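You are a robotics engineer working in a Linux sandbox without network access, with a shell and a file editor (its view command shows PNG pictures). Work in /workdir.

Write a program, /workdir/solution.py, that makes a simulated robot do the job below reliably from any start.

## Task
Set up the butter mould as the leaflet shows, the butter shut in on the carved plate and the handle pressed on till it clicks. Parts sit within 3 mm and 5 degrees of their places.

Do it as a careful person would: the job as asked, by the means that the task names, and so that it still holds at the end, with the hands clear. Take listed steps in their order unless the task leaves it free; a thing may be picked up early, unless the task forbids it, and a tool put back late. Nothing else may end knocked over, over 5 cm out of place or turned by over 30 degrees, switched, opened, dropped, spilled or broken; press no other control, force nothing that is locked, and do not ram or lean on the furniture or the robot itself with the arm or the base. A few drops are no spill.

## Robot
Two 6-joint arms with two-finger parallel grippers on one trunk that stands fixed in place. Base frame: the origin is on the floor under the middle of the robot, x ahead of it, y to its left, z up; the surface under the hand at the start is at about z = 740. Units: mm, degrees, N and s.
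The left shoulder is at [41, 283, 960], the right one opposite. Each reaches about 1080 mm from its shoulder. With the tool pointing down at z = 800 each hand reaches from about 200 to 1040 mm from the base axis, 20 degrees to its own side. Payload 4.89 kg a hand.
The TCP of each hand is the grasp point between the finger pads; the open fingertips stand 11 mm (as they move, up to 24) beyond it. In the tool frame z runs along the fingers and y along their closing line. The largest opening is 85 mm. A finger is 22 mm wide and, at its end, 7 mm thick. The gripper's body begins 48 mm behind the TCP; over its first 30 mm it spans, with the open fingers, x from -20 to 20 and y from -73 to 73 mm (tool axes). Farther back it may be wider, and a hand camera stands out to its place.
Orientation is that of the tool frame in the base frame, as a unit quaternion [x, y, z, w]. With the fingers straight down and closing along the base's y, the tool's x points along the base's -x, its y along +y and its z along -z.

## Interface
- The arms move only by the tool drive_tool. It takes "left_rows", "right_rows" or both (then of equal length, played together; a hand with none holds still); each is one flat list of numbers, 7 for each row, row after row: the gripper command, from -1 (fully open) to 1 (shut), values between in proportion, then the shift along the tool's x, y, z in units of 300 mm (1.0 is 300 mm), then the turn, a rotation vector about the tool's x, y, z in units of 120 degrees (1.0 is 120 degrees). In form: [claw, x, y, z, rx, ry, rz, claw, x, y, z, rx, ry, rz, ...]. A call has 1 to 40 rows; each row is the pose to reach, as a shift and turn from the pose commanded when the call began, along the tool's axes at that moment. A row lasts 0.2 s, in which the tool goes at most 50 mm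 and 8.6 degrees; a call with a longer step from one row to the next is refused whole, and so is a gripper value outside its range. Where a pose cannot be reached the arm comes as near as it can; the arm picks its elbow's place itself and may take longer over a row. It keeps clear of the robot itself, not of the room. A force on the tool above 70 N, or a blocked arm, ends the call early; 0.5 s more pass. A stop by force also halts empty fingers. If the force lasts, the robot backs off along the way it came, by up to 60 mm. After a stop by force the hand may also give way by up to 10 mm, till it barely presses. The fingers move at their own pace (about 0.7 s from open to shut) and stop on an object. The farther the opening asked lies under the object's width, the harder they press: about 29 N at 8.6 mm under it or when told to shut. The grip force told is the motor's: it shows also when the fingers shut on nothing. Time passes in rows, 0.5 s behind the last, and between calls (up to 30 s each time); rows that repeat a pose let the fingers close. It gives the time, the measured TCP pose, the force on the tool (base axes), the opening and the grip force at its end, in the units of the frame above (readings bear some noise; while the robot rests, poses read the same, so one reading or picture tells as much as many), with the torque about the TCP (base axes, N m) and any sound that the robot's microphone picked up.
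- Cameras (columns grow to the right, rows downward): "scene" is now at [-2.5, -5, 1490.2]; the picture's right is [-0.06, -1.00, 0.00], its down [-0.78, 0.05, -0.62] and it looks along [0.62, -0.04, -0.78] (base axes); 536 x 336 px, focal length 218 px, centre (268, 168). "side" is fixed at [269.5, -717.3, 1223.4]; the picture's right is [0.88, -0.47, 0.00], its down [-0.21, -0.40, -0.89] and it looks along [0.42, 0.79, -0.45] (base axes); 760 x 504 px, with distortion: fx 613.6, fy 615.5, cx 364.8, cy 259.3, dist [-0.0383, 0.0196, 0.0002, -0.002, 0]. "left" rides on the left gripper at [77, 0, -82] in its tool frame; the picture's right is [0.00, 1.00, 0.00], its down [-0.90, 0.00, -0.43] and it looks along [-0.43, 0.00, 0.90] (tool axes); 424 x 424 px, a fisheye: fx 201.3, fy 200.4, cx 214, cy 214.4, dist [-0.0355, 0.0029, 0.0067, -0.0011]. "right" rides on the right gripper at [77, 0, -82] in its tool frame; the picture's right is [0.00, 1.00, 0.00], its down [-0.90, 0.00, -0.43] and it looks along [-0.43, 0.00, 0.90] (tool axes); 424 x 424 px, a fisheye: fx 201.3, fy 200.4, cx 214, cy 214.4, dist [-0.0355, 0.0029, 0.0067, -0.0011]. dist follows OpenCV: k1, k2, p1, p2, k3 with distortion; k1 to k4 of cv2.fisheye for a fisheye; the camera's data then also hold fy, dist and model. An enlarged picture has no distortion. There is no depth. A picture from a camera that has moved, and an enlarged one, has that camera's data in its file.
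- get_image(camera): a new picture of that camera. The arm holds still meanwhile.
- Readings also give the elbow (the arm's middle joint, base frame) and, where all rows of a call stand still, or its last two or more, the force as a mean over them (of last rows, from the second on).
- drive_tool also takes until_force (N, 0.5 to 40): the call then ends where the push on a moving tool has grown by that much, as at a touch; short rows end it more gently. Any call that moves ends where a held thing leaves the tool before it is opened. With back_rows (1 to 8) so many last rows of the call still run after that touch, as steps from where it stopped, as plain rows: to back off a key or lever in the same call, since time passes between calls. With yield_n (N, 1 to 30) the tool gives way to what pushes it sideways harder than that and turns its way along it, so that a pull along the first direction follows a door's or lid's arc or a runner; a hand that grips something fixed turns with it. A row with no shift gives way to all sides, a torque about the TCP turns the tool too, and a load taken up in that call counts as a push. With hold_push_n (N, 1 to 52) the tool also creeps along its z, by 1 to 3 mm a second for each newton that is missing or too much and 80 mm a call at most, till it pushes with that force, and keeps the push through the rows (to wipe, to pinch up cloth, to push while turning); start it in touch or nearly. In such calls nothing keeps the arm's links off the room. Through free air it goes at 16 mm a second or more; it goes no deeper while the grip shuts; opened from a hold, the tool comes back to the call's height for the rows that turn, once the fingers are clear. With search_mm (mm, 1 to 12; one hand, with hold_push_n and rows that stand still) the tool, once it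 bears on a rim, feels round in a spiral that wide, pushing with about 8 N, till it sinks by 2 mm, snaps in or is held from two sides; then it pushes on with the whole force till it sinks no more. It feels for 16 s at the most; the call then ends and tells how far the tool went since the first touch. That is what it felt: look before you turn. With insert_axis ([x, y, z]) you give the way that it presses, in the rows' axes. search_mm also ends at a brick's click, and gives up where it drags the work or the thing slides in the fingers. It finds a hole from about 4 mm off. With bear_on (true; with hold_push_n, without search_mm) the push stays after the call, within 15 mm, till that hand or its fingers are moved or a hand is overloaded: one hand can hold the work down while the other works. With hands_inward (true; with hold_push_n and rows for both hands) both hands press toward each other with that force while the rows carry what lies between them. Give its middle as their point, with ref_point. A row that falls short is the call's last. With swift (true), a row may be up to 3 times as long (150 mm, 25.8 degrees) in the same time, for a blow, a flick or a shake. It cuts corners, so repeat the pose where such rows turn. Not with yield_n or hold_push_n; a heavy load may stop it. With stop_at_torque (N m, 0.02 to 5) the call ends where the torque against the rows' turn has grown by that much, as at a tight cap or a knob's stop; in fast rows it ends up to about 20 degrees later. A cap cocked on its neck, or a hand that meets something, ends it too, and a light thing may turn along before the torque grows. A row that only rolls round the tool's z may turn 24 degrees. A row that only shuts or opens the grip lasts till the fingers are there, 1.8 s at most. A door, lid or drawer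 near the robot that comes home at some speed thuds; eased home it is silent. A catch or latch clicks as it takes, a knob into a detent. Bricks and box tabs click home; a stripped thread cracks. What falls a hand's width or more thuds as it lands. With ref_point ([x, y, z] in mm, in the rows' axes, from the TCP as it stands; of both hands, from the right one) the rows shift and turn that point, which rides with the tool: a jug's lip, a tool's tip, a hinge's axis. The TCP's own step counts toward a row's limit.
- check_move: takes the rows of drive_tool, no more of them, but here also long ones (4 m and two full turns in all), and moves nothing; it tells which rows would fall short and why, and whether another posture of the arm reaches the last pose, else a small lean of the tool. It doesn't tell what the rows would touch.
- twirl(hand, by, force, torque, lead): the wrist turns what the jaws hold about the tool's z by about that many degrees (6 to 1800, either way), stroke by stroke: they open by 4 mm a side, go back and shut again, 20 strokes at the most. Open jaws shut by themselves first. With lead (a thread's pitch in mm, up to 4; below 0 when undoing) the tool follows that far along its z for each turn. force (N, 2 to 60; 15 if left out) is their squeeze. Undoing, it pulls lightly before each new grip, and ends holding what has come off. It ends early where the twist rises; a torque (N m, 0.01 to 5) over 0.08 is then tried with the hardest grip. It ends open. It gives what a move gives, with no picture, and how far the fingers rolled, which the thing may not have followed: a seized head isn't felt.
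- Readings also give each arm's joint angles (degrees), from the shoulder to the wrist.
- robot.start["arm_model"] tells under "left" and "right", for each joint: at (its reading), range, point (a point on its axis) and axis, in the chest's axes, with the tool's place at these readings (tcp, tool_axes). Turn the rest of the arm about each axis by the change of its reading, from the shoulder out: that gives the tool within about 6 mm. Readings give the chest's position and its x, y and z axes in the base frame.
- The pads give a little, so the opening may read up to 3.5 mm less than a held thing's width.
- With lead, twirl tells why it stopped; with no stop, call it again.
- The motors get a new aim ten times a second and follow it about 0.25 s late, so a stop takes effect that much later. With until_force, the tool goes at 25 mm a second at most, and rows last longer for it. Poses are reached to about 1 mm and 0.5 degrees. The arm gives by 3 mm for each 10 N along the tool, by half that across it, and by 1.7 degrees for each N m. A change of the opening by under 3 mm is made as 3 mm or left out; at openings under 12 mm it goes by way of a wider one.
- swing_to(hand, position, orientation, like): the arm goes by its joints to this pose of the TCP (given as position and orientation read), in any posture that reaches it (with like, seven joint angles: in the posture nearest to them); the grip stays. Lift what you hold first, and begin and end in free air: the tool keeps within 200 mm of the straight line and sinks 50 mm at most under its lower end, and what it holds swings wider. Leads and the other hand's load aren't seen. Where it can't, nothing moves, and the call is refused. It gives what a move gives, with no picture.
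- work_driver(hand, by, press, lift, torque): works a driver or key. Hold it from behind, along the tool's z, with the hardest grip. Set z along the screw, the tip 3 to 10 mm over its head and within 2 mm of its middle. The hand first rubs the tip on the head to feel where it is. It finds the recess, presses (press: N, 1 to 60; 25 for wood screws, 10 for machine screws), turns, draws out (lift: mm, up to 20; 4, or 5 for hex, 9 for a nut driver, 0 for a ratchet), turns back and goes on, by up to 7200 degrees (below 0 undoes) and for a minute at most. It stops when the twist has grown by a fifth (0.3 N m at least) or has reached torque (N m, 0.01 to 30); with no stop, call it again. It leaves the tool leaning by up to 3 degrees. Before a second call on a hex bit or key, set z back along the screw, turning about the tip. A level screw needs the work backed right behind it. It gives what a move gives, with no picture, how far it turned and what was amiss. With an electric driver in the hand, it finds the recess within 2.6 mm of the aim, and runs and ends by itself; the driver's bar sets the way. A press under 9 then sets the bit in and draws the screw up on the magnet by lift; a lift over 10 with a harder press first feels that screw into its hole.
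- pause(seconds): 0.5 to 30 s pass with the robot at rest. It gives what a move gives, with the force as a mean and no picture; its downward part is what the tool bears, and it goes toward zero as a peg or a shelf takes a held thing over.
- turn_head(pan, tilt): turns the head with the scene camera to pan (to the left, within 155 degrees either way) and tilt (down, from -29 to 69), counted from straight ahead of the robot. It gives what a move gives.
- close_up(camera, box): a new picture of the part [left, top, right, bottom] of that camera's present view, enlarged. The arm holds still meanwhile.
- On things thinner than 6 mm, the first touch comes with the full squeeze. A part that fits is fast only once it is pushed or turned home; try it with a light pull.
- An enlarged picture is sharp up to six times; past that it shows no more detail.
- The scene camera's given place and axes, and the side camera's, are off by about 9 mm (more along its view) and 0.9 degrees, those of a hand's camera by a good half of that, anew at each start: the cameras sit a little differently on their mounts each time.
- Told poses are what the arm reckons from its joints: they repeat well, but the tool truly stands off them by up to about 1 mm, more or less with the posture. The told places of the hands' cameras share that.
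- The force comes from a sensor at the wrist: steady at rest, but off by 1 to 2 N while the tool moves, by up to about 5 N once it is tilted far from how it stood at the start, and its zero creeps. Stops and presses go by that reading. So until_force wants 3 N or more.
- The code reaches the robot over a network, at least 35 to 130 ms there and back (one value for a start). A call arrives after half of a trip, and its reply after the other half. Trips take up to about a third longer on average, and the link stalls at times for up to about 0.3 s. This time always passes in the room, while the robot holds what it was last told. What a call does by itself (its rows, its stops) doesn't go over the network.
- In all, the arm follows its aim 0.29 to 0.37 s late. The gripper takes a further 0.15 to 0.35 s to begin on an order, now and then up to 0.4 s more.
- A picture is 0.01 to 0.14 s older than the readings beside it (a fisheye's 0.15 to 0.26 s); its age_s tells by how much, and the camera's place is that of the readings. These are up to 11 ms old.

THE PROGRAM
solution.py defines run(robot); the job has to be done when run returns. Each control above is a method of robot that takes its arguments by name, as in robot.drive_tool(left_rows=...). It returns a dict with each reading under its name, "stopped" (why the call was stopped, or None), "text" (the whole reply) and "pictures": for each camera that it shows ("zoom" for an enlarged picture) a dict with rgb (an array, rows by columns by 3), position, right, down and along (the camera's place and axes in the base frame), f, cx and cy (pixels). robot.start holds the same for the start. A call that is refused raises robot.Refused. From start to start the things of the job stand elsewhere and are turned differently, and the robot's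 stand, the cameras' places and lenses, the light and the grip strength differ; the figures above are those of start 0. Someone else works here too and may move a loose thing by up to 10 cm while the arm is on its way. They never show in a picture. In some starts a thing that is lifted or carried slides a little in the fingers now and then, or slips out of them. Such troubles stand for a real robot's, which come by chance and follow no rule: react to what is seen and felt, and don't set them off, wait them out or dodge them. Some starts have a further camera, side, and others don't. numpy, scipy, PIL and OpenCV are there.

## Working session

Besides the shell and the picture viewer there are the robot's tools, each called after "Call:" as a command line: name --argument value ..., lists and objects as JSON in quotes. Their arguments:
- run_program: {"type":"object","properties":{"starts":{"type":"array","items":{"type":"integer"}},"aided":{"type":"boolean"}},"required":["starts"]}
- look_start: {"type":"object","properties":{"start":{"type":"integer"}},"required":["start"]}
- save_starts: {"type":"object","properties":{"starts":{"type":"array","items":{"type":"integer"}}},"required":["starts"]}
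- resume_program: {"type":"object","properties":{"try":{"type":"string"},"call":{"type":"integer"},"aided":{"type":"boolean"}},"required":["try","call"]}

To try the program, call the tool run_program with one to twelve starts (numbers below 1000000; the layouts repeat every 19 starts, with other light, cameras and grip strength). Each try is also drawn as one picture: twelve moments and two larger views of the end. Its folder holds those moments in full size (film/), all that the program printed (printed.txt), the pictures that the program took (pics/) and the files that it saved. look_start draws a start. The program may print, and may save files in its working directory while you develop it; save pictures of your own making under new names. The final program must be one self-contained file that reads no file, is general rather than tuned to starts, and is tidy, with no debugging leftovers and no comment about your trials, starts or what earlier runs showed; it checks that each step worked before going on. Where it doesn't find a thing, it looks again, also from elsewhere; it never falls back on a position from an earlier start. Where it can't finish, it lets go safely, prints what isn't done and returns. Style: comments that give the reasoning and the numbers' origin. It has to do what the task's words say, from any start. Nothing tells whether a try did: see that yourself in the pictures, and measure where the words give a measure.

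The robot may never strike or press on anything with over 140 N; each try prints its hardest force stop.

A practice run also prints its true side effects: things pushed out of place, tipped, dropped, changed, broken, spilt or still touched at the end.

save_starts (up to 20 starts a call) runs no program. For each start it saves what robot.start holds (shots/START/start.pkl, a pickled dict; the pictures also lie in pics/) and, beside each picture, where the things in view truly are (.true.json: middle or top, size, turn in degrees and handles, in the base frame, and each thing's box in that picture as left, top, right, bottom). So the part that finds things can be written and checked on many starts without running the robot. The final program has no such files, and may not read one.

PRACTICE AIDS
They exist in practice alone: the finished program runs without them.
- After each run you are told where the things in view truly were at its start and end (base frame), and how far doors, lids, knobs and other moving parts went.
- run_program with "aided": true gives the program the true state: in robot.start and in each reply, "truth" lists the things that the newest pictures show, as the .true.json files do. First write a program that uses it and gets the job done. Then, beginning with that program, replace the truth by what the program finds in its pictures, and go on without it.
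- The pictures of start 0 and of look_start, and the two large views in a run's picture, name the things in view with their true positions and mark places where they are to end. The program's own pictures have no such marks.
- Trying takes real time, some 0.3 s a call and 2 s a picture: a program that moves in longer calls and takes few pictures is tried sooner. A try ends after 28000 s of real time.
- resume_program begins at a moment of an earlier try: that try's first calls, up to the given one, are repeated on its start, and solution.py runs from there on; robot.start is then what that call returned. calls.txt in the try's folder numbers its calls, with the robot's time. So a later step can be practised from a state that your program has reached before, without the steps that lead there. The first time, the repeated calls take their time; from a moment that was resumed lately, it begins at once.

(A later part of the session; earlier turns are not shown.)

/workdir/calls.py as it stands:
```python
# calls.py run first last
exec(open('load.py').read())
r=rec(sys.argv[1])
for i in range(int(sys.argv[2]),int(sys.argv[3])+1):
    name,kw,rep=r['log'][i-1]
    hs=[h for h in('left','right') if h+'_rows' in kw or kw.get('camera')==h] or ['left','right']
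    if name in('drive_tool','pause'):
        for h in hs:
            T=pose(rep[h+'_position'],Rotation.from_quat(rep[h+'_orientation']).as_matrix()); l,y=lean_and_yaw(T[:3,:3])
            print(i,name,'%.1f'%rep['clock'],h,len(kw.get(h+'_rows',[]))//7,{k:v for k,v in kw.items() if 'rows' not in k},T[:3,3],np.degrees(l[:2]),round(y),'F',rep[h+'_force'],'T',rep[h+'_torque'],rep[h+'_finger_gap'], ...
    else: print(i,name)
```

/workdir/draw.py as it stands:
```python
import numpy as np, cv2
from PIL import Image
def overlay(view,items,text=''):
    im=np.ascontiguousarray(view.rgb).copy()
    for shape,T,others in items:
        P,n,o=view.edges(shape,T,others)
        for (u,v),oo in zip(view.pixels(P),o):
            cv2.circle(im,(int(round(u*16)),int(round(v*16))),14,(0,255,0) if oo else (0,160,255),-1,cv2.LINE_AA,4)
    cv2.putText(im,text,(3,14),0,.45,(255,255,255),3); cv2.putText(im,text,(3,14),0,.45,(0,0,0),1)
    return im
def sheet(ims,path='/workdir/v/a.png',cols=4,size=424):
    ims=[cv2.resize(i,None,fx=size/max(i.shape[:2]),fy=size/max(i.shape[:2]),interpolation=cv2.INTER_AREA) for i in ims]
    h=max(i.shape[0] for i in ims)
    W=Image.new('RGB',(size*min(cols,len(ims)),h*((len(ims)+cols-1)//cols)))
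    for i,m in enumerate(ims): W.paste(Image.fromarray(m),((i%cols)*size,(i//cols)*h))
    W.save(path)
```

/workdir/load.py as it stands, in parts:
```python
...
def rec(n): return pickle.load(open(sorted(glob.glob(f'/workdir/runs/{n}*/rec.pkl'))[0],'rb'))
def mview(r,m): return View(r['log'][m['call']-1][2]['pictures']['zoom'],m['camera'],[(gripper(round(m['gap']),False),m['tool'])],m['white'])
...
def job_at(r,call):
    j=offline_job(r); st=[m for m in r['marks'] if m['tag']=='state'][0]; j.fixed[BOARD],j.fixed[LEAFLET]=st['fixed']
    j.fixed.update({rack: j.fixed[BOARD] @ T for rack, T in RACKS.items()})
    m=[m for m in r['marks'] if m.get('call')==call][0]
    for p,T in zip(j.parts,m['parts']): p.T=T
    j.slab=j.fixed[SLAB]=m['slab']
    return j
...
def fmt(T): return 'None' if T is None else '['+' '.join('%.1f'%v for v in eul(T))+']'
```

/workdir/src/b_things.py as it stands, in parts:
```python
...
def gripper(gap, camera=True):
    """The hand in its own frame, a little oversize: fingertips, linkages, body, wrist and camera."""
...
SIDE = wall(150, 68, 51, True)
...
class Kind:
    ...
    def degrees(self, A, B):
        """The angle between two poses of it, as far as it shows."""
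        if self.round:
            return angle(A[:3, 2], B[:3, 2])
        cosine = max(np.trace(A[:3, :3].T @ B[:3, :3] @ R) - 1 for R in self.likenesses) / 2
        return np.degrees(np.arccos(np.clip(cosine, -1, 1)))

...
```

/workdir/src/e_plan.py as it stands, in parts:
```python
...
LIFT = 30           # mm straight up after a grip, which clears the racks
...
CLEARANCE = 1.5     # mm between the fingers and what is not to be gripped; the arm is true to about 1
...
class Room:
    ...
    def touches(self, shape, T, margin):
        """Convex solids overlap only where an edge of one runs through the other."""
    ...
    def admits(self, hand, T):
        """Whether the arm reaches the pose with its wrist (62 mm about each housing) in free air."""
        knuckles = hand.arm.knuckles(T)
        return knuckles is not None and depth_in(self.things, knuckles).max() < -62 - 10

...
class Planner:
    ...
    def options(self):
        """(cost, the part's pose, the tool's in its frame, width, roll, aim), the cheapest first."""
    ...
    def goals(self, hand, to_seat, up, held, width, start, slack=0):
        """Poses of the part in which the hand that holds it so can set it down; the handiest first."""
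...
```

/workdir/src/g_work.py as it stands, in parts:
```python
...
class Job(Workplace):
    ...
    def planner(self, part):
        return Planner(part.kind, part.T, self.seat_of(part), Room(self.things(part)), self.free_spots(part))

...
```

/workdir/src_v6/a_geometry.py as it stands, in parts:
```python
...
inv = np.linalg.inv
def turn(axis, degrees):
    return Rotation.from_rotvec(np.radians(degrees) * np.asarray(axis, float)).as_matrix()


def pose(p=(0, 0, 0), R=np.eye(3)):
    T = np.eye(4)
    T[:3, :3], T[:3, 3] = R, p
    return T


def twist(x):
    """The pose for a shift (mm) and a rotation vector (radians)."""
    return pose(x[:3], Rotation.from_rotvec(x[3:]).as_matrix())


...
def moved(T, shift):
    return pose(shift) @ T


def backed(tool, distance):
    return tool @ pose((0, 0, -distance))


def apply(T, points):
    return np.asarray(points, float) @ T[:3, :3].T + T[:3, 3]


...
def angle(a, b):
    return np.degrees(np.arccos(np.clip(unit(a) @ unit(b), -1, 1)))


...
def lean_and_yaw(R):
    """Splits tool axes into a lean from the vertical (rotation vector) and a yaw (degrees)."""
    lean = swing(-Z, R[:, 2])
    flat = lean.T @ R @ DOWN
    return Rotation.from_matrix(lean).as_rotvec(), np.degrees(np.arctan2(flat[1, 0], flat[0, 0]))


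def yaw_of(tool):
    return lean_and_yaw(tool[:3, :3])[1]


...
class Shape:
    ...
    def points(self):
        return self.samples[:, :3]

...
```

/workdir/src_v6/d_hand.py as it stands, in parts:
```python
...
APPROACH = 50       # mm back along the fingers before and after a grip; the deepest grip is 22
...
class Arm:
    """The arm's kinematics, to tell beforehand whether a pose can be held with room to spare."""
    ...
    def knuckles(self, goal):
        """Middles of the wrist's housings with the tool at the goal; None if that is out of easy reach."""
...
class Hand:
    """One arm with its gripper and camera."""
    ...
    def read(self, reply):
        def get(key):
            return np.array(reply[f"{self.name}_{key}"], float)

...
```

```bash
cd /workdir && F='grep -v "sight_slab\|sight_load\|calibrate\|take_stock\|recover"'; for s in 72; do echo == $s; eval $F runs/035_start$s/log.txt | cut -c1-210 | sed -n '/FORCED DROP/,$p' | head -80; done
```

```text
== 72
 76   165    FORCED DROP long side 5 [614.6 -50.3 853.8 -0.2 0.0 90.3]
 76   165 insert TROUBLE the long side slipped out of the fingers {'col': 0.81, 'sup': 0.87, 'rgb': '0.18 0.28 -0.37 -0.31 -1.43 -0.33'}
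 84   178 search long side[661.4 13.2 778.5 109.0 -1.1 93.3] [758.8 -71.4 835.1 -62.8 -38.7 149.6] [750.2 -46.8 830.7 -115.6 -22.0 -107.0] cpu 19
 90   210 inspect long side True [661.5 13.4 778.9 109.0 -1.0 93.3] {'sup': 0.95, 'col': 1.0, 'rgb': '0.17 0.20 -0.35 -0.28 -0.27 -0.16'} cpu 1
 91   210 plan left seat=False up=[1. 0. 0.] roll=0 w=68 open=85 lean=34 yaw=99 held=[-0.0 0.0 10.2 -90.0 30.0 180.0] cpu 0
 97   223 pick_up gap 68.0 31.2 N cpu 1
 98   229 set_down TROUBLE the left hand could not get to its place {'col': 0.98, 'sup': 0.99, 'rgb': '0.16 0.26 -0.39 -0.29 -1.06 -0.24'}
100   232 set_down TROUBLE the left hand could not get to its place {'col': 0.98, 'sup': 0.99, 'rgb': '0.16 0.26 -0.39 -0.29 -1.06 -0.24'}
   [103] heard: thud
111   253 search long side[491.6 -266.4 756.4 89.8 0.0 4.4] cpu 12
118   280 inspect long side True [491.4 -266.4 756.7 89.8 0.2 4.4] {'sup': 0.97, 'col': 0.96, 'rgb': '0.16 0.19 -0.36 -0.26 -0.34 -0.18'} cpu 0
120   284 plan left seat=False up=[-1. -0.  0.] roll=0 w=68 open=85 lean=30 yaw=5 held=[-18.0 -0.0 18.2 -90.0 -30.0 180.0] cpu 0
126   297 pick_up gap 68.0 30.5 N cpu 1
131   309 set_down  cpu 1
136   320 inspect long side True [386.2 -281.1 814.7 41.5 90.0 -18.5] {'sup': 0.99, 'col': 1.0, 'rgb': '0.20 0.26 -0.45 -0.36 -0.62 -0.30'} cpu 0
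137   320 plan right seat=True up=[0. 0. 1.] roll=0 w=10 open=34 lean=60 yaw=-60 held=[18.0 0.0 35.9 180.0 -30.0 180.0] cpu 0
143   334 pick_up gap 10.1 30.6 N cpu 1
155   354 insert  cpu 2
159   362 inspect long side True seat[0.1 -0.2 -0.2 0.1 -0.1 -180.0] {'sup': 1.0} cpu 0
164   372 inspect long side True [545.7 149.7 785.7 -0.1 0.0 90.1] {'sup': 0.95, 'col': 1.0, 'rgb': '0.18 0.22 -0.40 -0.32 -0.42 -0.24'} cpu 0
165   372 plan left seat=True up=[0. 0. 1.] roll=0 w=10 open=34 lean=0 yaw=-90 held=[-0.0 -0.0 35.9 180.0 0.0 0.0] cpu 0
171   385 pick_up gap 10.1 31.2 N cpu 1
173   390    FORCED DROP long side 3 [498.4 55.6 833.7 0.4 0.0 90.3]
173   390 insert TROUBLE the long side slipped out of the fingers {'col': 0.81, 'sup': 0.91, 'rgb': '0.18 0.26 -0.37 -0.31 -1.62 -0.34'}
181   403 search long side[436.8 164.8 744.3 -89.4 0.2 91.2] cpu 22
188   439 inspect long side True [436.8 165.1 744.9 -89.9 0.1 91.2] {'sup': 0.91, 'col': 0.99, 'rgb': '0.17 0.21 -0.38 -0.29 -0.37 -0.20'} cpu 1
189   439 plan left seat=False up=[ 0. -1.  0.] roll=0 w=68 open=78 lean=0 yaw=-89 held=[-72.0 -0.0 14.2 90.0 -0.0 0.0] cpu 8
196   463 pick_up gap 68.0 30.9 N cpu 1
201   474 set_down  cpu 1
205   481 inspect long side True [384.5 168.8 744.6 -89.5 0.0 179.8] {'sup': 0.9, 'col': 0.98, 'rgb': '0.16 0.21 -0.36 -0.28 -0.32 -0.16'} cpu 0
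206   481 plan left seat=False up=[ 0. -1.  0.] roll=0 w=68 open=85 lean=0 yaw=-0 held=[-0.0 0.0 14.2 90.0 -0.0 0.0] cpu 1
212   493 pick_up gap 68.0 30.0 N cpu 1
217   502 set_down  cpu 1
221   509 inspect long side True [385.5 168.3 745.0 -89.6 -0.0 180.0] {'sup': 0.93, 'col': 0.98, 'rgb': '0.17 0.21 -0.36 -0.28 -0.43 -0.28'} cpu 0
223   512 plan right seat=False up=[1. 0. 0.] roll=0 w=68 open=85 lean=30 yaw=0 held=[9.0 0.0 14.2 90.0 30.0 0.0] cpu 0
229   524 pick_up gap 68.0 31.0 N cpu 1
234   536 set_down  cpu 1
239   547 inspect long side True [386.2 169.6 814.8 -53.5 -89.8 143.5] {'sup': 0.94, 'col': 1.0, 'rgb': '0.18 0.22 -0.39 -0.32 -0.42 -0.27'} cpu 0
240   547 plan left seat=True up=[0. 0. 1.] roll=0 w=10 open=34 lean=60 yaw=-90 held=[18.0 0.0 35.9 180.0 30.0 0.0] cpu 0
242   554 pick_up TROUBLE the long side is no longer where it was {'sup': 0.29, 'col': 0.8, 'rgb': '0.18 0.46 -0.58 -0.35 -0.76 -0.26'}
248   565 search long side[415.6 165.0 844.4 -140.3 -28.1 -111.3] [402.2 140.6 905.3 117.5 -43.0 152.9] [419.5 144.5 838.6 38.7 -25.3 -108.8] cpu 14
248   565 inspect long side True [415.6 165.0 844.4 -140.3 -28.1 -111.3] {'sup': 0.59, 'col': 0.94, 'rgb': '0.18 0.24 -0.35 -0.31 -1.34 -0.43'} cpu 14
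249   565 plan left seat=False up=[1. 0. 0.] roll=0 w=10 open=34 lean=36 yaw=-86 held=[-27.0 -0.0 31.9 0.0 48.0 -180.0] cpu 0
253   590 pick_up TROUBLE the fingers did not close on the long side as they should {'sup': 0.66, 'col': 0.68, 'rgb': '0.19 0.27 -0.34 -0.18 -1.50 -0.85'}
261   604 search long side[300.2 170.8 744.4 89.8 -0.1 -0.9] cpu 13
268   632 inspect long side True [300.4 171.0 745.0 89.7 0.0 -1.0] {'sup': 0.9, 'col': 0.99, 'rgb': '0.17 0.22 -0.38 -0.29 -0.49 -0.30'} cpu 0
270   637 plan right seat=False up=[-1. -0.  0.] roll=0 w=68 open=85 lean=30 yaw=-1 held=[9.0 0.0 14.2 -90.0 -30.0 180.0] cpu 0
276   649 pick_up gap 68.0 31.1 N cpu 1
281   661 set_down  cpu 0
286   672 inspect long side True [386.3 169.4 815.2 46.4 89.8 -43.4] {'sup': 0.92, 'col': 1.0, 'rgb': '0.18 0.22 -0.39 -0.32 -0.42 -0.18'} cpu 0
287   672 plan left seat=True up=[0. 0. 1.] roll=0 w=10 open=34 lean=60 yaw=-90 held=[18.0 0.0 35.9 180.0 -30.0 180.0] cpu 0
289   678 pick_up TROUBLE the long side is no longer where it was {'sup': 0.29, 'col': 0.79, 'rgb': '0.18 0.45 -0.58 -0.34 -0.75 -0.26'}
295   690 search long side[422.4 146.3 834.2 -130.1 -42.4 -128.6] [418.4 188.9 840.1 129.4 -43.0 129.8] [416.0 168.7 843.5 143.9 -16.5 101.8] cpu 10
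295   690 inspect long side True [422.4 146.3 834.2 -130.1 -42.4 -128.6] {'sup': 0.61, 'col': 0.91, 'rgb': '0.19 0.25 -0.35 -0.31 -1.42 -0.53'} cpu 10
296   690 plan left seat=False up=[1. 0. 0.] roll=0 w=68 open=85 lean=29 yaw=21 held=[0.0 0.0 14.2 90.0 54.0 0.0] cpu 0
298   703 pick_up TROUBLE the long side is no longer where it was {'sup': 0.38, 'col': 0.97, 'rgb': '0.16 0.20 -0.36 -0.31 -0.55 -0.15'}
306   719 search long side[300.4 169.3 744.6 89.7 -0.1 -0.1] cpu 13
312   745 inspect long side True [300.6 169.5 745.2 89.7 0.1 -0.1] {'sup': 0.93, 'col': 0.99, 'rgb': '0.17 0.22 -0.38 -0.29 -0.44 -0.22'} cpu 1
314   750 plan right seat=False up=[-1. -0.  0.] roll=0 w=68 open=85 lean=30 yaw=0 held=[9.0 0.0 14.2 -90.0 -30.0 180.0] cpu 0
320   762 pick_up gap 68.0 30.6 N cpu 1
325   774 set_down  cpu 1
330   785 inspect long side True [386.4 169.6 815.3 33.6 89.8 -56.8] {'sup': 0.94, 'col': 1.0, 'rgb': '0.18 0.22 -0.39 -0.32 -0.39 -0.23'} cpu 0
331   785 plan left seat=True up=[0. 0. 1.] roll=0 w=10 open=34 lean=60 yaw=90 held=[-18.0 -0.0 35.9 180.0 -30.0 0.0] cpu 0
337   798 pick_up gap 10.1 31.1 N cpu 1
349   818 insert  cpu 2
353   827 inspect long side True seat[0.0 0.1 -0.6 0.1 -0.0 -179.8] {'sup': 1.0} cpu 0
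357   834 inspect short end True [670.6 150.0 780.0 -0.6 0.1 90.0] {'sup': 0.99, 'col': 0.99, 'rgb': '0.33 0.43 -0.55 -0.34 -0.88 -0.51'} cpu 0
358   834 plan left seat=True up=[0. 0. 1.] roll=0 w=10 open=34 lean=1 yaw=-90 held=[-0.0 0.0 29.9 180.0 0.0 0.0] cpu 1
364   848 pick_up gap 10.1 30.4 N cpu 1
366   855    FORCED DROP short end 13 [586.3 -101.3 884.6 -0.1 -0.3 -179.9]
366   855 insert TROUBLE the short end slipped out of the fingers {'col': 0.84, 'sup': 0.98, 'rgb': '0.34 0.40 -0.48 -0.23 -1.99 -0.62'}
375   873 search short end[592.8 -76.8 838.5 -89.9 -0.1 165.9] cpu 8
382   896 inspect short end True [592.8 -76.7 838.8 -90.0 -0.2 165.9] {'sup': 0.99} cpu 1
383   896 plan right seat=False up=[1. 0. 0.] roll=0 w=56 open=80 lean=30 yaw=-14 held=[0.0 0.0 13.6 90.0 30.0 0.0] cpu 0
389   910 pick_up gap 56.0 31.0 N cpu 1
394   922 set_down  cpu 1
398   930 inspect short end True [385.8 -280.4 792.1 -124.7 -89.8 -145.1] {'sup': 0.98, 'col': 1.0, 'rgb': '0.38 0.43 -0.55 -0.37 -0.97 -0.68'} cpu 0
399   930 plan right seat=True up=[0. 0. 1.] roll=0 w=10 open=34 lean=60 yaw=-90 held=[9.0 0.0 33.9 180.0 30.0 0.0] cpu 0
405   944 pick_up gap 10.1 31.1 N cpu 1
417   966 insert  cpu 2
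```

```bash
cd /workdir && python3 calls.py 035_start72 96 104; python3 calls.py 035_start72 236 254; cat > t39.py <<'EOF'
exec(open('load.py').read())
r=rec('035_start72'); ims=[]
for m in r['marks']:
    if m.get('call') in (236,237,238,239,242,244,245,246,247,248,250,251,252):
        v=mview(r,m); T=m['parts'][2]
        ims.append(overlay(v,[(SIDE,T,[])] if T is not None else [],str(m['call'])))
sheet(ims,cols=4)
EOF
python3 t39.py
```

```text
96 drive_tool 222.7 left 6 {} [663.5  18.2 817.1] [-30.37  15.36] 99 F [-0.6, 0.5, -0.8] T [-0.08, -0.02, 0.07] 68.0 31.2 
97 close_up
98 drive_tool 228.7 left 30 {} [ 409.  -247.3  861.5] [ -3.43 -51.13] 11 F [0.4, -0.1, -2.6] T [-0.02, -0.19, 0.04] 68.0 30.6 
99 drive_tool 230.5 left 5 {} [ 409.2 -247.2  883.7] [ -3.49 -51.19] 11 F [0.3, -0.4, -2.6] T [-0.01, -0.22, 0.07] 68.0 30.6 
100 drive_tool 231.9 left 10 {} [ 406.  -249.8  884.1] [ -3.27 -51.98] 10 F [0.3, -0.2, -3.0] T [-0.02, -0.25, 0.06] 68.0 30.7 
101 drive_tool 233.3 left 40 {'until_force': 4} [ 406.  -250.   880.7] [ -3.27 -51.98] 10 F [0.4, -0.4, -2.8] T [0.01, -0.21, 0.08] 68.0 30.5 
102 drive_tool 234.3 left 12 {'until_force': 4} [ 406.  -250.   880.7] [ -3.27 -51.98] 10 F [0.2, -0.4, -2.8] T [0.01, -0.23, 0.08] 68.0 30.8 
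103 drive_tool 235.6 left 1 {} [ 406.  -250.   880.8] [ -3.27 -51.98] 10 F [0.5, -0.7, -2.0] T [0.04, -0.2, 0.12] 82.1 0.0 
104 drive_tool 236.6 left 4 {} [ 406.  -250.   880.7] [ -3.27 -51.98] 10 F [0.6, -0.3, -2.1] T [-0.01, -0.2, 0.07] 82.1 0.0 
236 drive_tool 543.2 left 10 {} [366.  184.  985.7] [ -8.5  -12.38] -35 F [-0.1, 0.2, -0.1] T [-0.03, -0.01, 0.03] 85.1 0.0 
237 close_up
238 drive_tool 547.0 left 14 {} [364.9 157.5 984.9] [  8.65 -12.22] 35 F [0.6, -0.1, 0.2] T [0.02, 0.09, 0.02] 85.1 0.1 
239 close_up
240 check_move
241 drive_tool 553.8 left 26 {} [385.8  86.  842.3] [59.8   0.01] -90 F [1.1, 0.1, -0.8] T [0.15, 0.07, 0.09] 34.0 0.1 
242 close_up
243 drive_tool 555.2 left 1 {} [385.8  86.  842.3] [59.8   0.01] -90 F [1.1, 0.0, -0.8] T [0.16, 0.07, 0.09] 48.1 0.1 
244 drive_tool 556.8 left 4 {} [386.2  42.9 867.4] [59.8   0.01] -90 F [0.4, 0.0, -1.6] T [0.25, 0.01, -0.01] 48.1 0.1 
245 drive_tool 561.4 left 19 {} [368.8 183.9 985.3] [ -8.31 -12.19] -35 F [0.0, 0.1, -0.3] T [-0.02, -0.01, 0.03] 85.1 0.0 
246 close_up
247 drive_tool 565.1 left 14 {} [366.6 157.8 985.8] [  8.61 -12.35] 35 F [0.5, -0.1, -0.1] T [0.01, 0.06, 0.03] 85.1 0.1 
248 close_up
249 check_move
250 drive_tool 585.0 left 21 {} [366.9 172.5 915.1] [ 13.86 -33.59] -85 F [0.5, -0.4, -1.0] T [0.07, -0.05, 0.09] 33.6 0.1 
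251 close_up
252 drive_tool 588.8 left 13 {'until_force': 8} [394.7 183.1 875.4] [ 13.64 -32.82] -86 F [0.3, -0.6, -1.2] T [0.12, -0.09, 0.08] 33.6 0.2 
253 drive_tool 590.3 left 1 {} [394.6 183.1 875.4] [ 13.65 -32.97] -86 F [0.4, -0.5, -1.2] T [0.11, -0.08, 0.08] 0.0 24.8 
254 drive_tool 591.7 left 1 {} [394.6 183.1 875.4] [ 13.65 -32.97] -86 F [0.5, -0.5, -1.2] T [0.11, -0.06, 0.08] 14.1 0.0 
```

View /workdir/v/a.png

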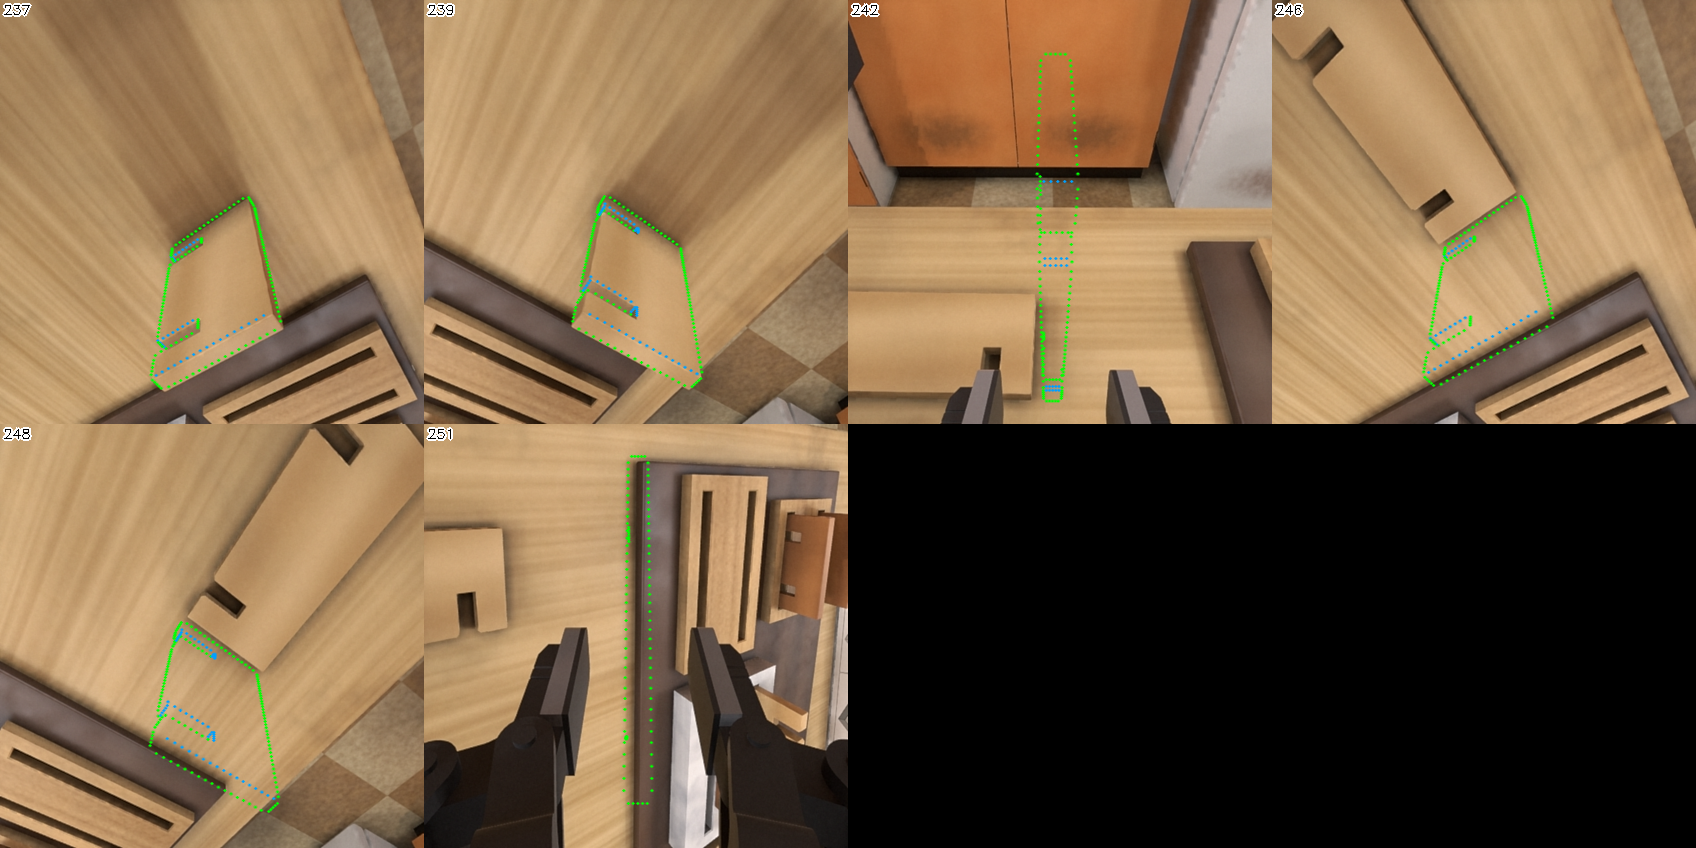

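```bash
cd /workdir && cat > t40.py <<'EOF'
exec(open('load.py').read())
r=rec('035_start72')
def P(i,h='left'):
    rep=r['log'][i-1][2]; return pose(rep[h+'_position'],Rotation.from_quat(rep[h+'_orientation']).as_matrix())
for c0,c1,cm in ((238,241,242),(285,288,289),(329,332,333)):
    m=[m for m in r['marks'] if m.get('call')==cm][0]; W=m['parts'][2]; print(fmt(W))
    A=P(c0); rows=np.array(r['log'][c1-1][1]['left_rows']).reshape(-1,7)
    arm=Arm(r['start'],'left')
    for row in rows:
        T=A@twist(np.r_[row[1:4]*300,np.radians(row[4:]*120)])
        out=[]
        for g in (34,85):
            G=gripper(g); pts=apply(T,G.points); d=cKDTree(apply(W,SIDE.points)).query(pts)[0]; out+= [d.min().round(),G.points[d.argmin()].round()]
        k=arm.knuckles(T)
        print(T[:3,3].round(),np.degrees(lean_and_yaw(T[:3,:3])[0][:2]).round(),round(yaw_of(T)),*out,None if k is None else cKDTree(apply(W,SIDE.points)).query(k)[0].round())
    print(r['log'][c1-1][2]['text'][:600])
EOF
python3 t40.py | head -90
```

```text
[386.2 169.6 814.8 -53.5 -89.8 143.5]
[366. 154. 979.] [ 11. -12.] 29 63.0 [ 11. -25.  23.] 76.0 [ 11. -42.  11.] [407. 332. 347. 329.]
[367. 151. 972.] [ 13. -11.] 24 56.0 [ 11. -25.  23.] 69.0 [ 11. -42.  11.] [399. 324. 342. 322.]
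[368. 148. 966.] [ 15. -11.] 19 49.0 [ 11. -25.  23.] 62.0 [ 11. -42.  11.] [391. 316. 336. 316.]
[369. 145. 960.] [ 18. -10.] 13 43.0 [  6. -25.  23.] 56.0 [  6. -42.  11.] [383. 309. 330. 309.]
[369. 142. 954.] [ 20. -10.] 8 37.0 [  0. -25.  23.] 51.0 [  0. -42.  11.] [374. 302. 324. 303.]
[370. 139. 948.] [22. -9.] 2 31.0 [  0. -25.  23.] 46.0 [  0. -42.  11.] [366. 295. 318. 297.]
[371. 136. 941.] [24. -9.] -3 25.0 [ -6. -25.  23.] 43.0 [ -6. -42.  11.] [358. 288. 313. 291.]
[372. 133. 935.] [26. -8.] -9 20.0 [ -6. -17.  23.] 41.0 [ -6. -42.  11.] [350. 282. 307. 286.]
[373. 130. 929.] [29. -7.] -14 16.0 [ -6. -17.  23.] 41.0 [ -6. -42.  11.] [342. 275. 302. 281.]
[374. 127. 923.] [31. -7.] -19 15.0 [ -6. -17.  23.] 42.0 [ -6. -42.  11.] [334. 268. 297. 276.]
[375. 123. 917.] [33. -6.] -25 15.0 [ -6. -17.  23.] 40.0 [-6. 42. 11.] [327. 260. 292. 272.]
[376. 120. 910.] [35. -6.] -30 10.0 [-6. 17. 23.] 36.0 [ 0. 42. 11.] [319. 253. 287. 268.]
[377. 117. 904.] [38. -5.] -36 4.0 [-6. 17. 23.] 31.0 [ 0. 42. 11.] [311. 246. 283. 265.]
[378. 114. 898.] [40. -5.] -41 1.0 [ 0. 17. 23.] 27.0 [ 6. 42. 11.] [303. 239. 279. 263.]
[379. 111. 892.] [42. -4.] -47 2.0 [ 0. 17. 23.] 23.0 [11. 42. 11.] [294. 232. 275. 261.]
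[379. 108. 886.] [44. -4.] -52 2.0 [ 6. 17. 23.] 20.0 [11. 42. 11.] [285. 226. 272. 260.]
[380. 105. 879.] [47. -3.] -57 2.0 [11. 21. 23.] 21.0 [11. 42. 11.] [276. 220. 269. 259.]
[381. 102. 873.] [49. -3.] -63 6.0 [11. 17. 23.] 24.0 [11. 42. 11.] [267. 215. 267. 259.]
[382.  99. 867.] [51. -2.] -68 12.0 [11. 17. 23.] 29.0 [11. 42. 11.] [259. 211. 266. 260.]
[383.  96. 861.] [53. -2.] -74 15.0 [11. 17. 23.] 35.0 [11. 42. 11.] [250. 208. 264. 261.]
[384.  93. 854.] [55. -1.] -79 18.0 [11. 17. 23.] 41.0 [11. 42. 11.] [242. 205. 264. 263.]
[385.  89. 848.] [58. -1.] -85 23.0 [11. 17. 23.] 46.0 [11. 42. 11.] [235. 204. 264. 266.]
[386.  86. 842.] [60. -0.] -90 27.0 [11. 17. 23.] 51.0 [11. 42. 11.] [227. 203. 265. 269.]
[386.  86. 842.] [60. -0.] -90 27.0 [11. 17. 23.] 51.0 [11. 42. 11.] [227. 203. 265. 269.]
[386.  86. 842.] [60. -0.] -90 27.0 [11. 17. 23.] 51.0 [11. 42. 11.] [227. 203. 265. 269.]
[386.  86. 842.] [60. -0.] -90 27.0 [11. 17. 23.] 51.0 [11. 42. 11.] [227. 203. 265. 269.]
clock: 553.8
left_position: [385.8, 86.0, 842.3]
left_orientation: [0.612, 0.614, 0.353, -0.352]
left_force: [1.1, 0.1, -0.8]
left_mean force: [0.96, 0.06, -0.65]
left_torque: [0.15, 0.07, 0.09]
left_finger_gap: 34.0
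left_finger_force: 0.1
left_joint angles: [46.9, 37.5, 0.0, 93.1, 79.2, 126.3, -25.1]
left_elbow: [232.0, 226.0, 1297.0]
right_position: [450.0, -399.8, 1100.1]
right_orientation: [0.002, 1.0, 0.002, 0.001]
right_force: [0.5, -0.4, -0.9]
right_mean force: [0.53, -0.26, -0.86]
right_torque: [0.07, 0.08, 0.01]
right_finger_gap: 82.1
right_finger_force: 0.1
right_joint angles: [-17.3
[386.3 169.4 815.2 46.4 89.8 -43.4]
[366. 154. 979.] [ 11. -12.] 29 63.0 [ 11. -25.  23.] 76.0 [ 11. -42.  11.] [408. 332. 348. 330.]
[367. 151. 973.] [ 13. -11.] 24 56.0 [ 11. -25.  23.] 69.0 [ 11. -42.  11.] [399. 324. 342. 323.]
[368. 148. 967.] [ 15. -11.] 19 50.0 [ 11. -25.  23.] 63.0 [ 11. -42.  11.] [391. 317. 336. 316.]
[369. 145. 961.] [ 17. -10.] 13 43.0 [  6. -25.  23.] 56.0 [  6. -42.  11.] [383. 309. 330. 309.]
[370. 142. 955.] [ 20. -10.] 8 37.0 [  0. -25.  23.] 51.0 [  0. -42.  11.] [375. 302. 325. 303.]
[371. 139. 948.] [22. -9.] 2 31.0 [  0. -25.  23.] 47.0 [  0. -42.  11.] [367. 295. 319. 297.]
[372. 136. 942.] [24. -9.] -3 26.0 [ -6. -25.  23.] 43.0 [ -6. -42.  11.] [358. 289. 313. 291.]
[373. 132. 936.] [26. -8.] -9 20.0 [ -6. -17.  23.] 41.0 [ -6. -42.  11.] [350. 282. 308. 286.]
[374. 129. 930.] [29. -7.] -14 16.0 [ -6. -17.  23.] 41.0 [ -6. -42.  11.] [342. 275. 302. 281.]
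[375. 126. 924.] [31. -7.] -19 15.0 [ -6. -17.  23.] 42.0 [ -6. -42.  11.] [335. 268. 297. 276.]
[375. 123. 917.] [33. -6.] -25 16.0 [ -6. -17.  23.] 41.0 [-6. 42. 11.] [327. 261. 292. 272.]
[376. 120. 911.] [35. -6.] -30 11.0 [-6. 17. 23.] 36.0 [ 0. 42. 11.] [319. 254. 288. 269.]
[377. 117. 905.] [38. -5.] -36 5.0 [-6. 17. 23.] 31.0 [ 0. 42. 11.] [311. 246. 283. 266.]
[378. 114. 899.] [40. -5.] -41 1.0 [ 0. 17. 23.] 27.0 [ 6. 42. 11.] [303. 239. 279. 263.]
[379. 111. 893.] [42. -4.] -46 2.0 [ 0. 17. 23.] 23.0 [11. 42. 11.] [294. 233. 276. 261.]
[380. 108. 886.] [44. -4.] -52 2.0 [ 6. 17. 23.] 21.0 [11. 42. 11.] [286. 227. 272. 260.]
[381. 105. 880.] [46. -3.] -57 2.0 [11. 21. 23.] 21.0 [11. 42. 11.] [277. 221. 270. 259.]
[382. 101. 874.] [49. -3.] -63 6.0 [11. 17. 23.] 24.0 [11. 42. 11.] [268. 216. 268. 259.]
[383.  98. 868.] [51. -2.] -68 12.0 [11. 17. 23.] 30.0 [11. 42. 11.] [259. 212. 266. 260.]
[384.  95. 862.] [53. -2.] -74 15.0 [11. 17. 23.] 35.0 [11. 42. 11.] [251. 209. 265. 261.]
[385.  92. 855.] [55. -1.] -79 19.0 [11. 17. 23.] 42.0 [11. 42. 11.] [243. 206. 264. 263.]
[386.  89. 849.] [58. -0.] -84 23.0 [11. 17. 23.] 46.0 [11. 42. 11.] [235. 204. 265. 266.]
[387.  86. 843.] [60.  0.] -90 27.0 [ 11. -17.  23.] 51.0 [ 11. -42.  11.] [228. 204. 265. 269.]
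[387.  86. 843.] [60.  0.] -90 27.0 [ 11. -17.  23.] 51.0 [ 11. -42.  11.] [228. 204. 265. 269.]
[387.  86. 843.] [60.  0.] -90 27.0 [ 11. -17.  23.] 51.0 [ 11. -42.  11.] [228. 204. 265. 269.]
[387.  86. 843.] [60.  0.] -90 27.0 [ 11. -17.  23.] 51.0 [ 11. -42.  11.] [228. 204. 265. 269.]
clock: 678.5
left_position: [386.7, 85.3, 842.3]
left_orientation: [0.611, 0.615, 0.352, -0.353]
left_force: [1.0, 0.1, -0.9]
left_mean force: [0.82, 0.0, -0.68]
left_torque: [0.18, 0.05, 0.07]
left_finger_gap: 33.6
left_finger_force: 0.1
left_joint angles: [46.8, 37.7, 0.0, 92.7, 78.9, 126.1, -25.1]
left_elbow: [233.0, 226.0, 1296.0]
right_position: [449.7, -399.8, 1100.7]
right_orientation: [0.001, 1.0, 0.001, 0.0]
right_force: [0.3, -0.4, 0.0]
right_mean force: [0.24, -0.42, 0.07]
right_torque: [0.05, 0.06, -0.01]
right_finger_gap: 82.1
right_finger_force: 0.1
right_joint angles: [-17.2, -1
```

```bash
cd /workdir && python3 - <<'EOF'
exec(open('load.py').read())
r=rec('035_start72')
for i in (98,100,104,105,106):
    t=r['log'][i-1][2]['text']; print(i,r['log'][i-1][0],[l for l in t.split('\n') if not l.startswith(('left_','right_','chest','clock','head')) or 'joint' in l or 'position' in l])
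EOF
cat > t41.py <<'EOF'
exec(open('load.py').read())
r=rec('035_start70'); j=job_at(r,310); j.hands=[Hand(type('R',(),dict(start=r['start']))(),n) for n in('left','right')]
p=j.parts[3]; p.T=pose((554.1,220.3,745.5),turn(X,-90))
pl=j.planner(p); print(np.array(pl.spots))
ops=pl.options(); import collections
print(collections.Counter((o[5],tuple(o[6].round(2)),o[3],o[4]) for o in ops))
n=0
for c,T,G,w,roll,ts,up in ops:
    if abs(up[0])>.9:
        pick=T@G
        if pl.room.touches(gripper(w),pick,CLEARANCE): continue
        for h in j.hands:
            able=[pl.room.admits(h,U) for U in (pick, backed(pick, APPROACH), moved(pick, LIFT * Z))]
            g=next(pl.goals(h,ts,up,inv(G),w,pick),None)
            print('%.2f'%c,h.name,fmt(pick),angle(pick[:3,2],-Z).round(),able,fmt(g))
        n+=1
        if n>10: break
EOF
python3 t41.py
```

```text
98 drive_tool ['left_position: [409.0, -247.3, 861.5]', 'left_joint angles: [64.7, 46.9, 0.0, 90.6, 168.8, 132.9, 63.2]', 'left hand out of reach, approached as far as the arm can: row 23 (row 23: the arm would meet the other arm; short by 11.0 mm and 4.0 degrees)', 'right_position: [449.2, -400.1, 1099.3]', 'right_joint angles: [-17.2, -17.2, 0.0, 110.8, 93.7, 89.9, -17.3]', "left joints allow a turn about the tool's z of: [230.0, -110.0]", 'chest position: [0.1, 0.0, 960.0]']
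100 drive_tool ['left_position: [406.0, -249.8, 884.1]', 'left_joint angles: [65.3, 45.2, 0.0, 90.1, 166.6, 133.9, 62.5]', 'left hand out of reach, approached as far as the arm can: row 3 (row 3: the arm would meet the other arm; short by 12.0 mm and 4.0 degrees)', 'right_position: [449.3, -400.0, 1099.3]', 'right_joint angles: [-17.2, -17.2, 0.0, 110.8, 93.7, 89.9, -17.2]', "left joints allow a turn about the tool's z of: [230.0, -110.0]", 'chest position: [0.1, 0.0, 960.0]']
104 drive_tool ['left_position: [406.0, -250.0, 880.7]', 'left_joint angles: [65.3, 45.5, 0.0, 90.1, 166.9, 133.9, 62.5]', 'left hand out of reach, approached as far as the arm can: row 1 (row 1: the arm would meet the other arm; short by 17.0 mm and 0.0 degrees)', 'right_position: [449.3, -399.9, 1099.4]', 'right_joint angles: [-17.2, -17.2, 0.0, 110.8, 93.7, 89.9, -17.2]', "left joints allow a turn about the tool's z of: [230.0, -110.0]", 'chest position: [0.1, 0.0, 960.0]']
105 drive_tool ['left_position: [449.7, 400.8, 1098.3]', 'left_joint angles: [-17.3, -17.0, 0.0, 110.7, 93.6, 90.0, -17.2]', 'right_position: [449.3, -400.0, 1099.3]', 'right_joint angles: [-17.2, -17.2, 0.0, 110.8, 93.7, 89.9, -17.2]', "left joints allow a turn about the tool's z of: [150.0, -190.0]", 'chest position: [0.1, 0.0, 960.0]']
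106 drive_tool ['left_position: [449.8, 400.8, 1098.3]', 'left_joint angles: [-17.3, -17.0, 0.0, 110.8, 93.6, 90.0, -17.2]', 'right_position: [397.4, -202.0, 972.6]', 'right_joint angles: [22.5, -6.6, 0.0, 122.6, 114.0, 104.7, 97.7]', "right joints allow a turn about the tool's z of: [70.0, -270.0]", 'chest position: [0.1, 0.0, 960.0]']
[[554.84 220.42 741.49]
 [554.79 190.42 741.49]
 [584.74 160.37 741.49]
 [584.79 190.37 741.49]
 [584.7  130.37 741.49]
 [584.84 220.37 741.49]
 [524.84 220.47 741.49]
 [554.74 160.42 741.49]]
Counter({(False, (np.float64(1.0), np.float64(0.0), np.float64(0.0)), 56, 0): 332, (False, (np.float64(-1.0), np.float64(-0.0), np.float64(0.0)), 56, 0): 332, (False, (np.float64(0.0), np.float64(-1.0), np.float64(0.0)), 56, 0): 212})
```

```bash
cd /workdir && python3 calls.py 035_start70 252 258; python3 calls.py 035_start70 272 279; grep -n "\[2[5-7][0-9]\]" runs/035_start70/log.txt; sed -n '/FORCED DROP short/,$p' runs/035_start70/log.txt | grep "sight_load" | cut -c1-150 | head -12; python3 - <<'EOF'
exec(open('load.py').read())
r=rec('035_start72'); arm=Arm(r['start'],'left'); print(arm.points.round())
rep=r['log'][97][2]; T=pose(rep['left_position'],Rotation.from_quat(rep['left_orientation']).as_matrix())
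k=arm.knuckles(T); print(k, np.linalg.norm(k-arm.points[1]*(1,-1,1),axis=1), np.linalg.norm(k-arm.points[0]*(1,-1,1),axis=1))
EOF
```

```text
252 drive_tool 547.5 left 9 {} [577.5 130.6 814.7] [-0.46 -5.73] 0 F [-0.8, -0.4, 0.1] T [0.09, -0.1, 0.0] 80.3 0.1 
253 close_up
254 drive_tool 551.0 left 13 {'until_force': 8} [582.7 129.9 764.9] [-0.58 -6.31] 0 F [-0.8, 0.5, -0.7] T [-0.05, -0.1, -0.03] 80.3 0.0 
255 drive_tool 553.1 left 1 {} [582.6 129.9 764.9] [-0.58 -6.31] 0 F [-0.7, 0.5, -0.5] T [-0.04, -0.11, -0.03] 56.0 38.7 
256 drive_tool 555.0 left 6 {} [583.4 130.3 795.2] [-0.58 -6.31] 0 F [-1.4, -0.1, -1.4] T [0.03, -0.23, -0.01] 19.8 1.8 stopped in row 6 (left hand): the held thing left the tool; the commanded pose is now the measured one
257 drive_tool 556.5 left 1 {} [583.6 130.2 795.4] [-0.58 -6.31] 0 F [-1.0, 0.0, -0.7] T [0.02, -0.15, -0.02] 33.6 0.1 
258 drive_tool 557.9 left 4 {} [577.5 130.8 845. ] [-0.58 -6.31] 0 F [-1.4, 0.3, -1.1] T [-0.04, -0.21, -0.03] 33.6 0.1 
272 check_move
273 drive_tool 596.0 left 14 {} [587.4 125.9 812.7] [-0.57 -0.02] 4 F [-0.4, 0.0, -0.1] T [0.03, -0.07, 0.0] 80.0 0.1 
274 close_up
275 drive_tool 599.5 left 13 {'until_force': 8} [588.2 125.7 763.3] [-0.57 -0.02] 4 F [-0.7, 0.3, -0.3] T [-0.02, -0.09, -0.01] 80.0 0.0 
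276 drive_tool 601.5 left 1 {} [588.3 125.8 764. ] [-0.57 -0.02] 4 F [-0.9, 1.5, 1.5] T [-0.06, -0.03, -0.02] 0.0 32.1 
277 drive_tool 602.8 left 1 {} [588.3 125.3 764.4] [-0.57 -0.02] 4 F [-0.8, -1.2, 3.3] T [0.03, -0.08, -0.04] 14.1 0.1 
278 drive_tool 604.3 left 4 {} [587.7 125.5 813.1] [-0.57 -0.02] 4 F [-0.6, 1.1, -0.7] T [-0.13, -0.09, -0.02] 14.1 0.0 
279 drive_tool 607.1 left 10 {} [573.6 133.4 898.6] [ -8.58 -12.36] -35 F [-0.7, 0.0, -0.6] T [0.0, -0.13, 0.01] 85.1 0.1 
82:   [256] stopped in row 6 (left hand): the held thing left the tool
225   500 sight_load held [-0.4 0.2 17.8 -90.2 -0.1 0.4] [819.8 175.7 799.2 90.3 0.3 119.8] {'col': 1.0, 'sup': 0.96, 'rgb': '0.38 0.44 -0.53 -0.38 -1
227   504 sight_load held [-0.6 0.2 17.8 -90.1 -0.1 0.3] [584.9 130.5 768.1 90.0 -0.1 -180.0] {'col': 0.73, 'sup': 0.94, 'rgb': '0.26 0.40 -0.44 -0.19
241   528 sight_load held [-0.1 0.2 19.8 -90.2 6.0 0.0] [584.6 130.5 775.0 90.3 0.2 180.0] {'col': 0.67, 'sup': 0.98, 'rgb': '0.25 0.36 -0.37 -0.18 -0
243   531 sight_load held [-0.1 0.2 19.7 -90.4 6.0 -0.0] [584.8 130.5 768.7 89.7 0.2 180.0] {'col': 0.66, 'sup': 0.95, 'rgb': '0.25 0.36 -0.38 -0.18 -
301   666 sight_load held [0.4 0.2 17.6 89.8 0.2 -179.7] [520.3 164.2 775.1 -90.6 -0.1 5.1] {'col': 0.8, 'sup': 0.94, 'rgb': '0.27 0.41 -0.47 -0.20 -0
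303   669 sight_load held [0.3 0.2 17.6 89.7 0.2 -179.7] [554.8 220.7 769.1 -89.9 0.1 0.1] {'col': 0.65, 'sup': 1.0, 'rgb': '0.24 0.40 -0.43 -0.17 -0.
317   693 sight_load held [-0.4 0.2 17.9 89.8 0.2 -180.0] [555.2 220.6 775.2 -90.9 -0.0 0.1] {'col': 0.7, 'sup': 0.99, 'rgb': '0.25 0.41 -0.46 -0.17 -
319   696 sight_load held [-0.4 0.2 17.8 89.7 0.4 -179.9] [554.2 220.3 768.9 -89.9 -0.3 0.0] {'col': 0.71, 'sup': 0.95, 'rgb': '0.27 0.43 -0.49 -0.18 
333   719 sight_load held [0.0 0.2 19.9 90.2 -6.0 -180.0] [555.0 220.0 775.2 -90.5 -0.2 -0.1] {'col': 0.64, 'sup': 0.99, 'rgb': '0.23 0.37 -0.37 -0.15
335   722 sight_load held [0.0 0.2 20.0 90.2 -6.2 -180.0] [554.8 220.3 768.7 -90.0 0.5 -0.1] {'col': 0.64, 'sup': 0.99, 'rgb': '0.25 0.37 -0.39 -0.16 
349   745 sight_load held [-0.6 0.2 19.7 89.9 -5.7 -180.0] [554.5 220.1 775.4 -90.7 -0.3 -0.2] {'col': 0.63, 'sup': 0.99, 'rgb': '0.24 0.38 -0.39 -0.1
351   748 sight_load held [-0.7 0.2 19.9 89.9 -6.0 -179.9] [555.6 220.3 768.8 -90.2 0.5 0.2] {'col': 0.63, 'sup': 0.98, 'rgb': '0.24 0.37 -0.38 -0.16 
[[  60.  420.  960.]
 [  50.  282.  960.]
 [ 128.  408. 1380.]
 [ 500.  381. 1259.]
 [ 490.  255. 1259.]
 [ 590.  247. 1159.]]
[[ 270.77  -43.31 1033.48]
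 [ 298.99 -103.16  961.2 ]
 [ 184.09 -157.32  961.2 ]
 [ 220.53 -234.65 1012.97]] [333.45 306.58 183.18 184.6 ] [437.76 396.75 290.43 250.73]
```

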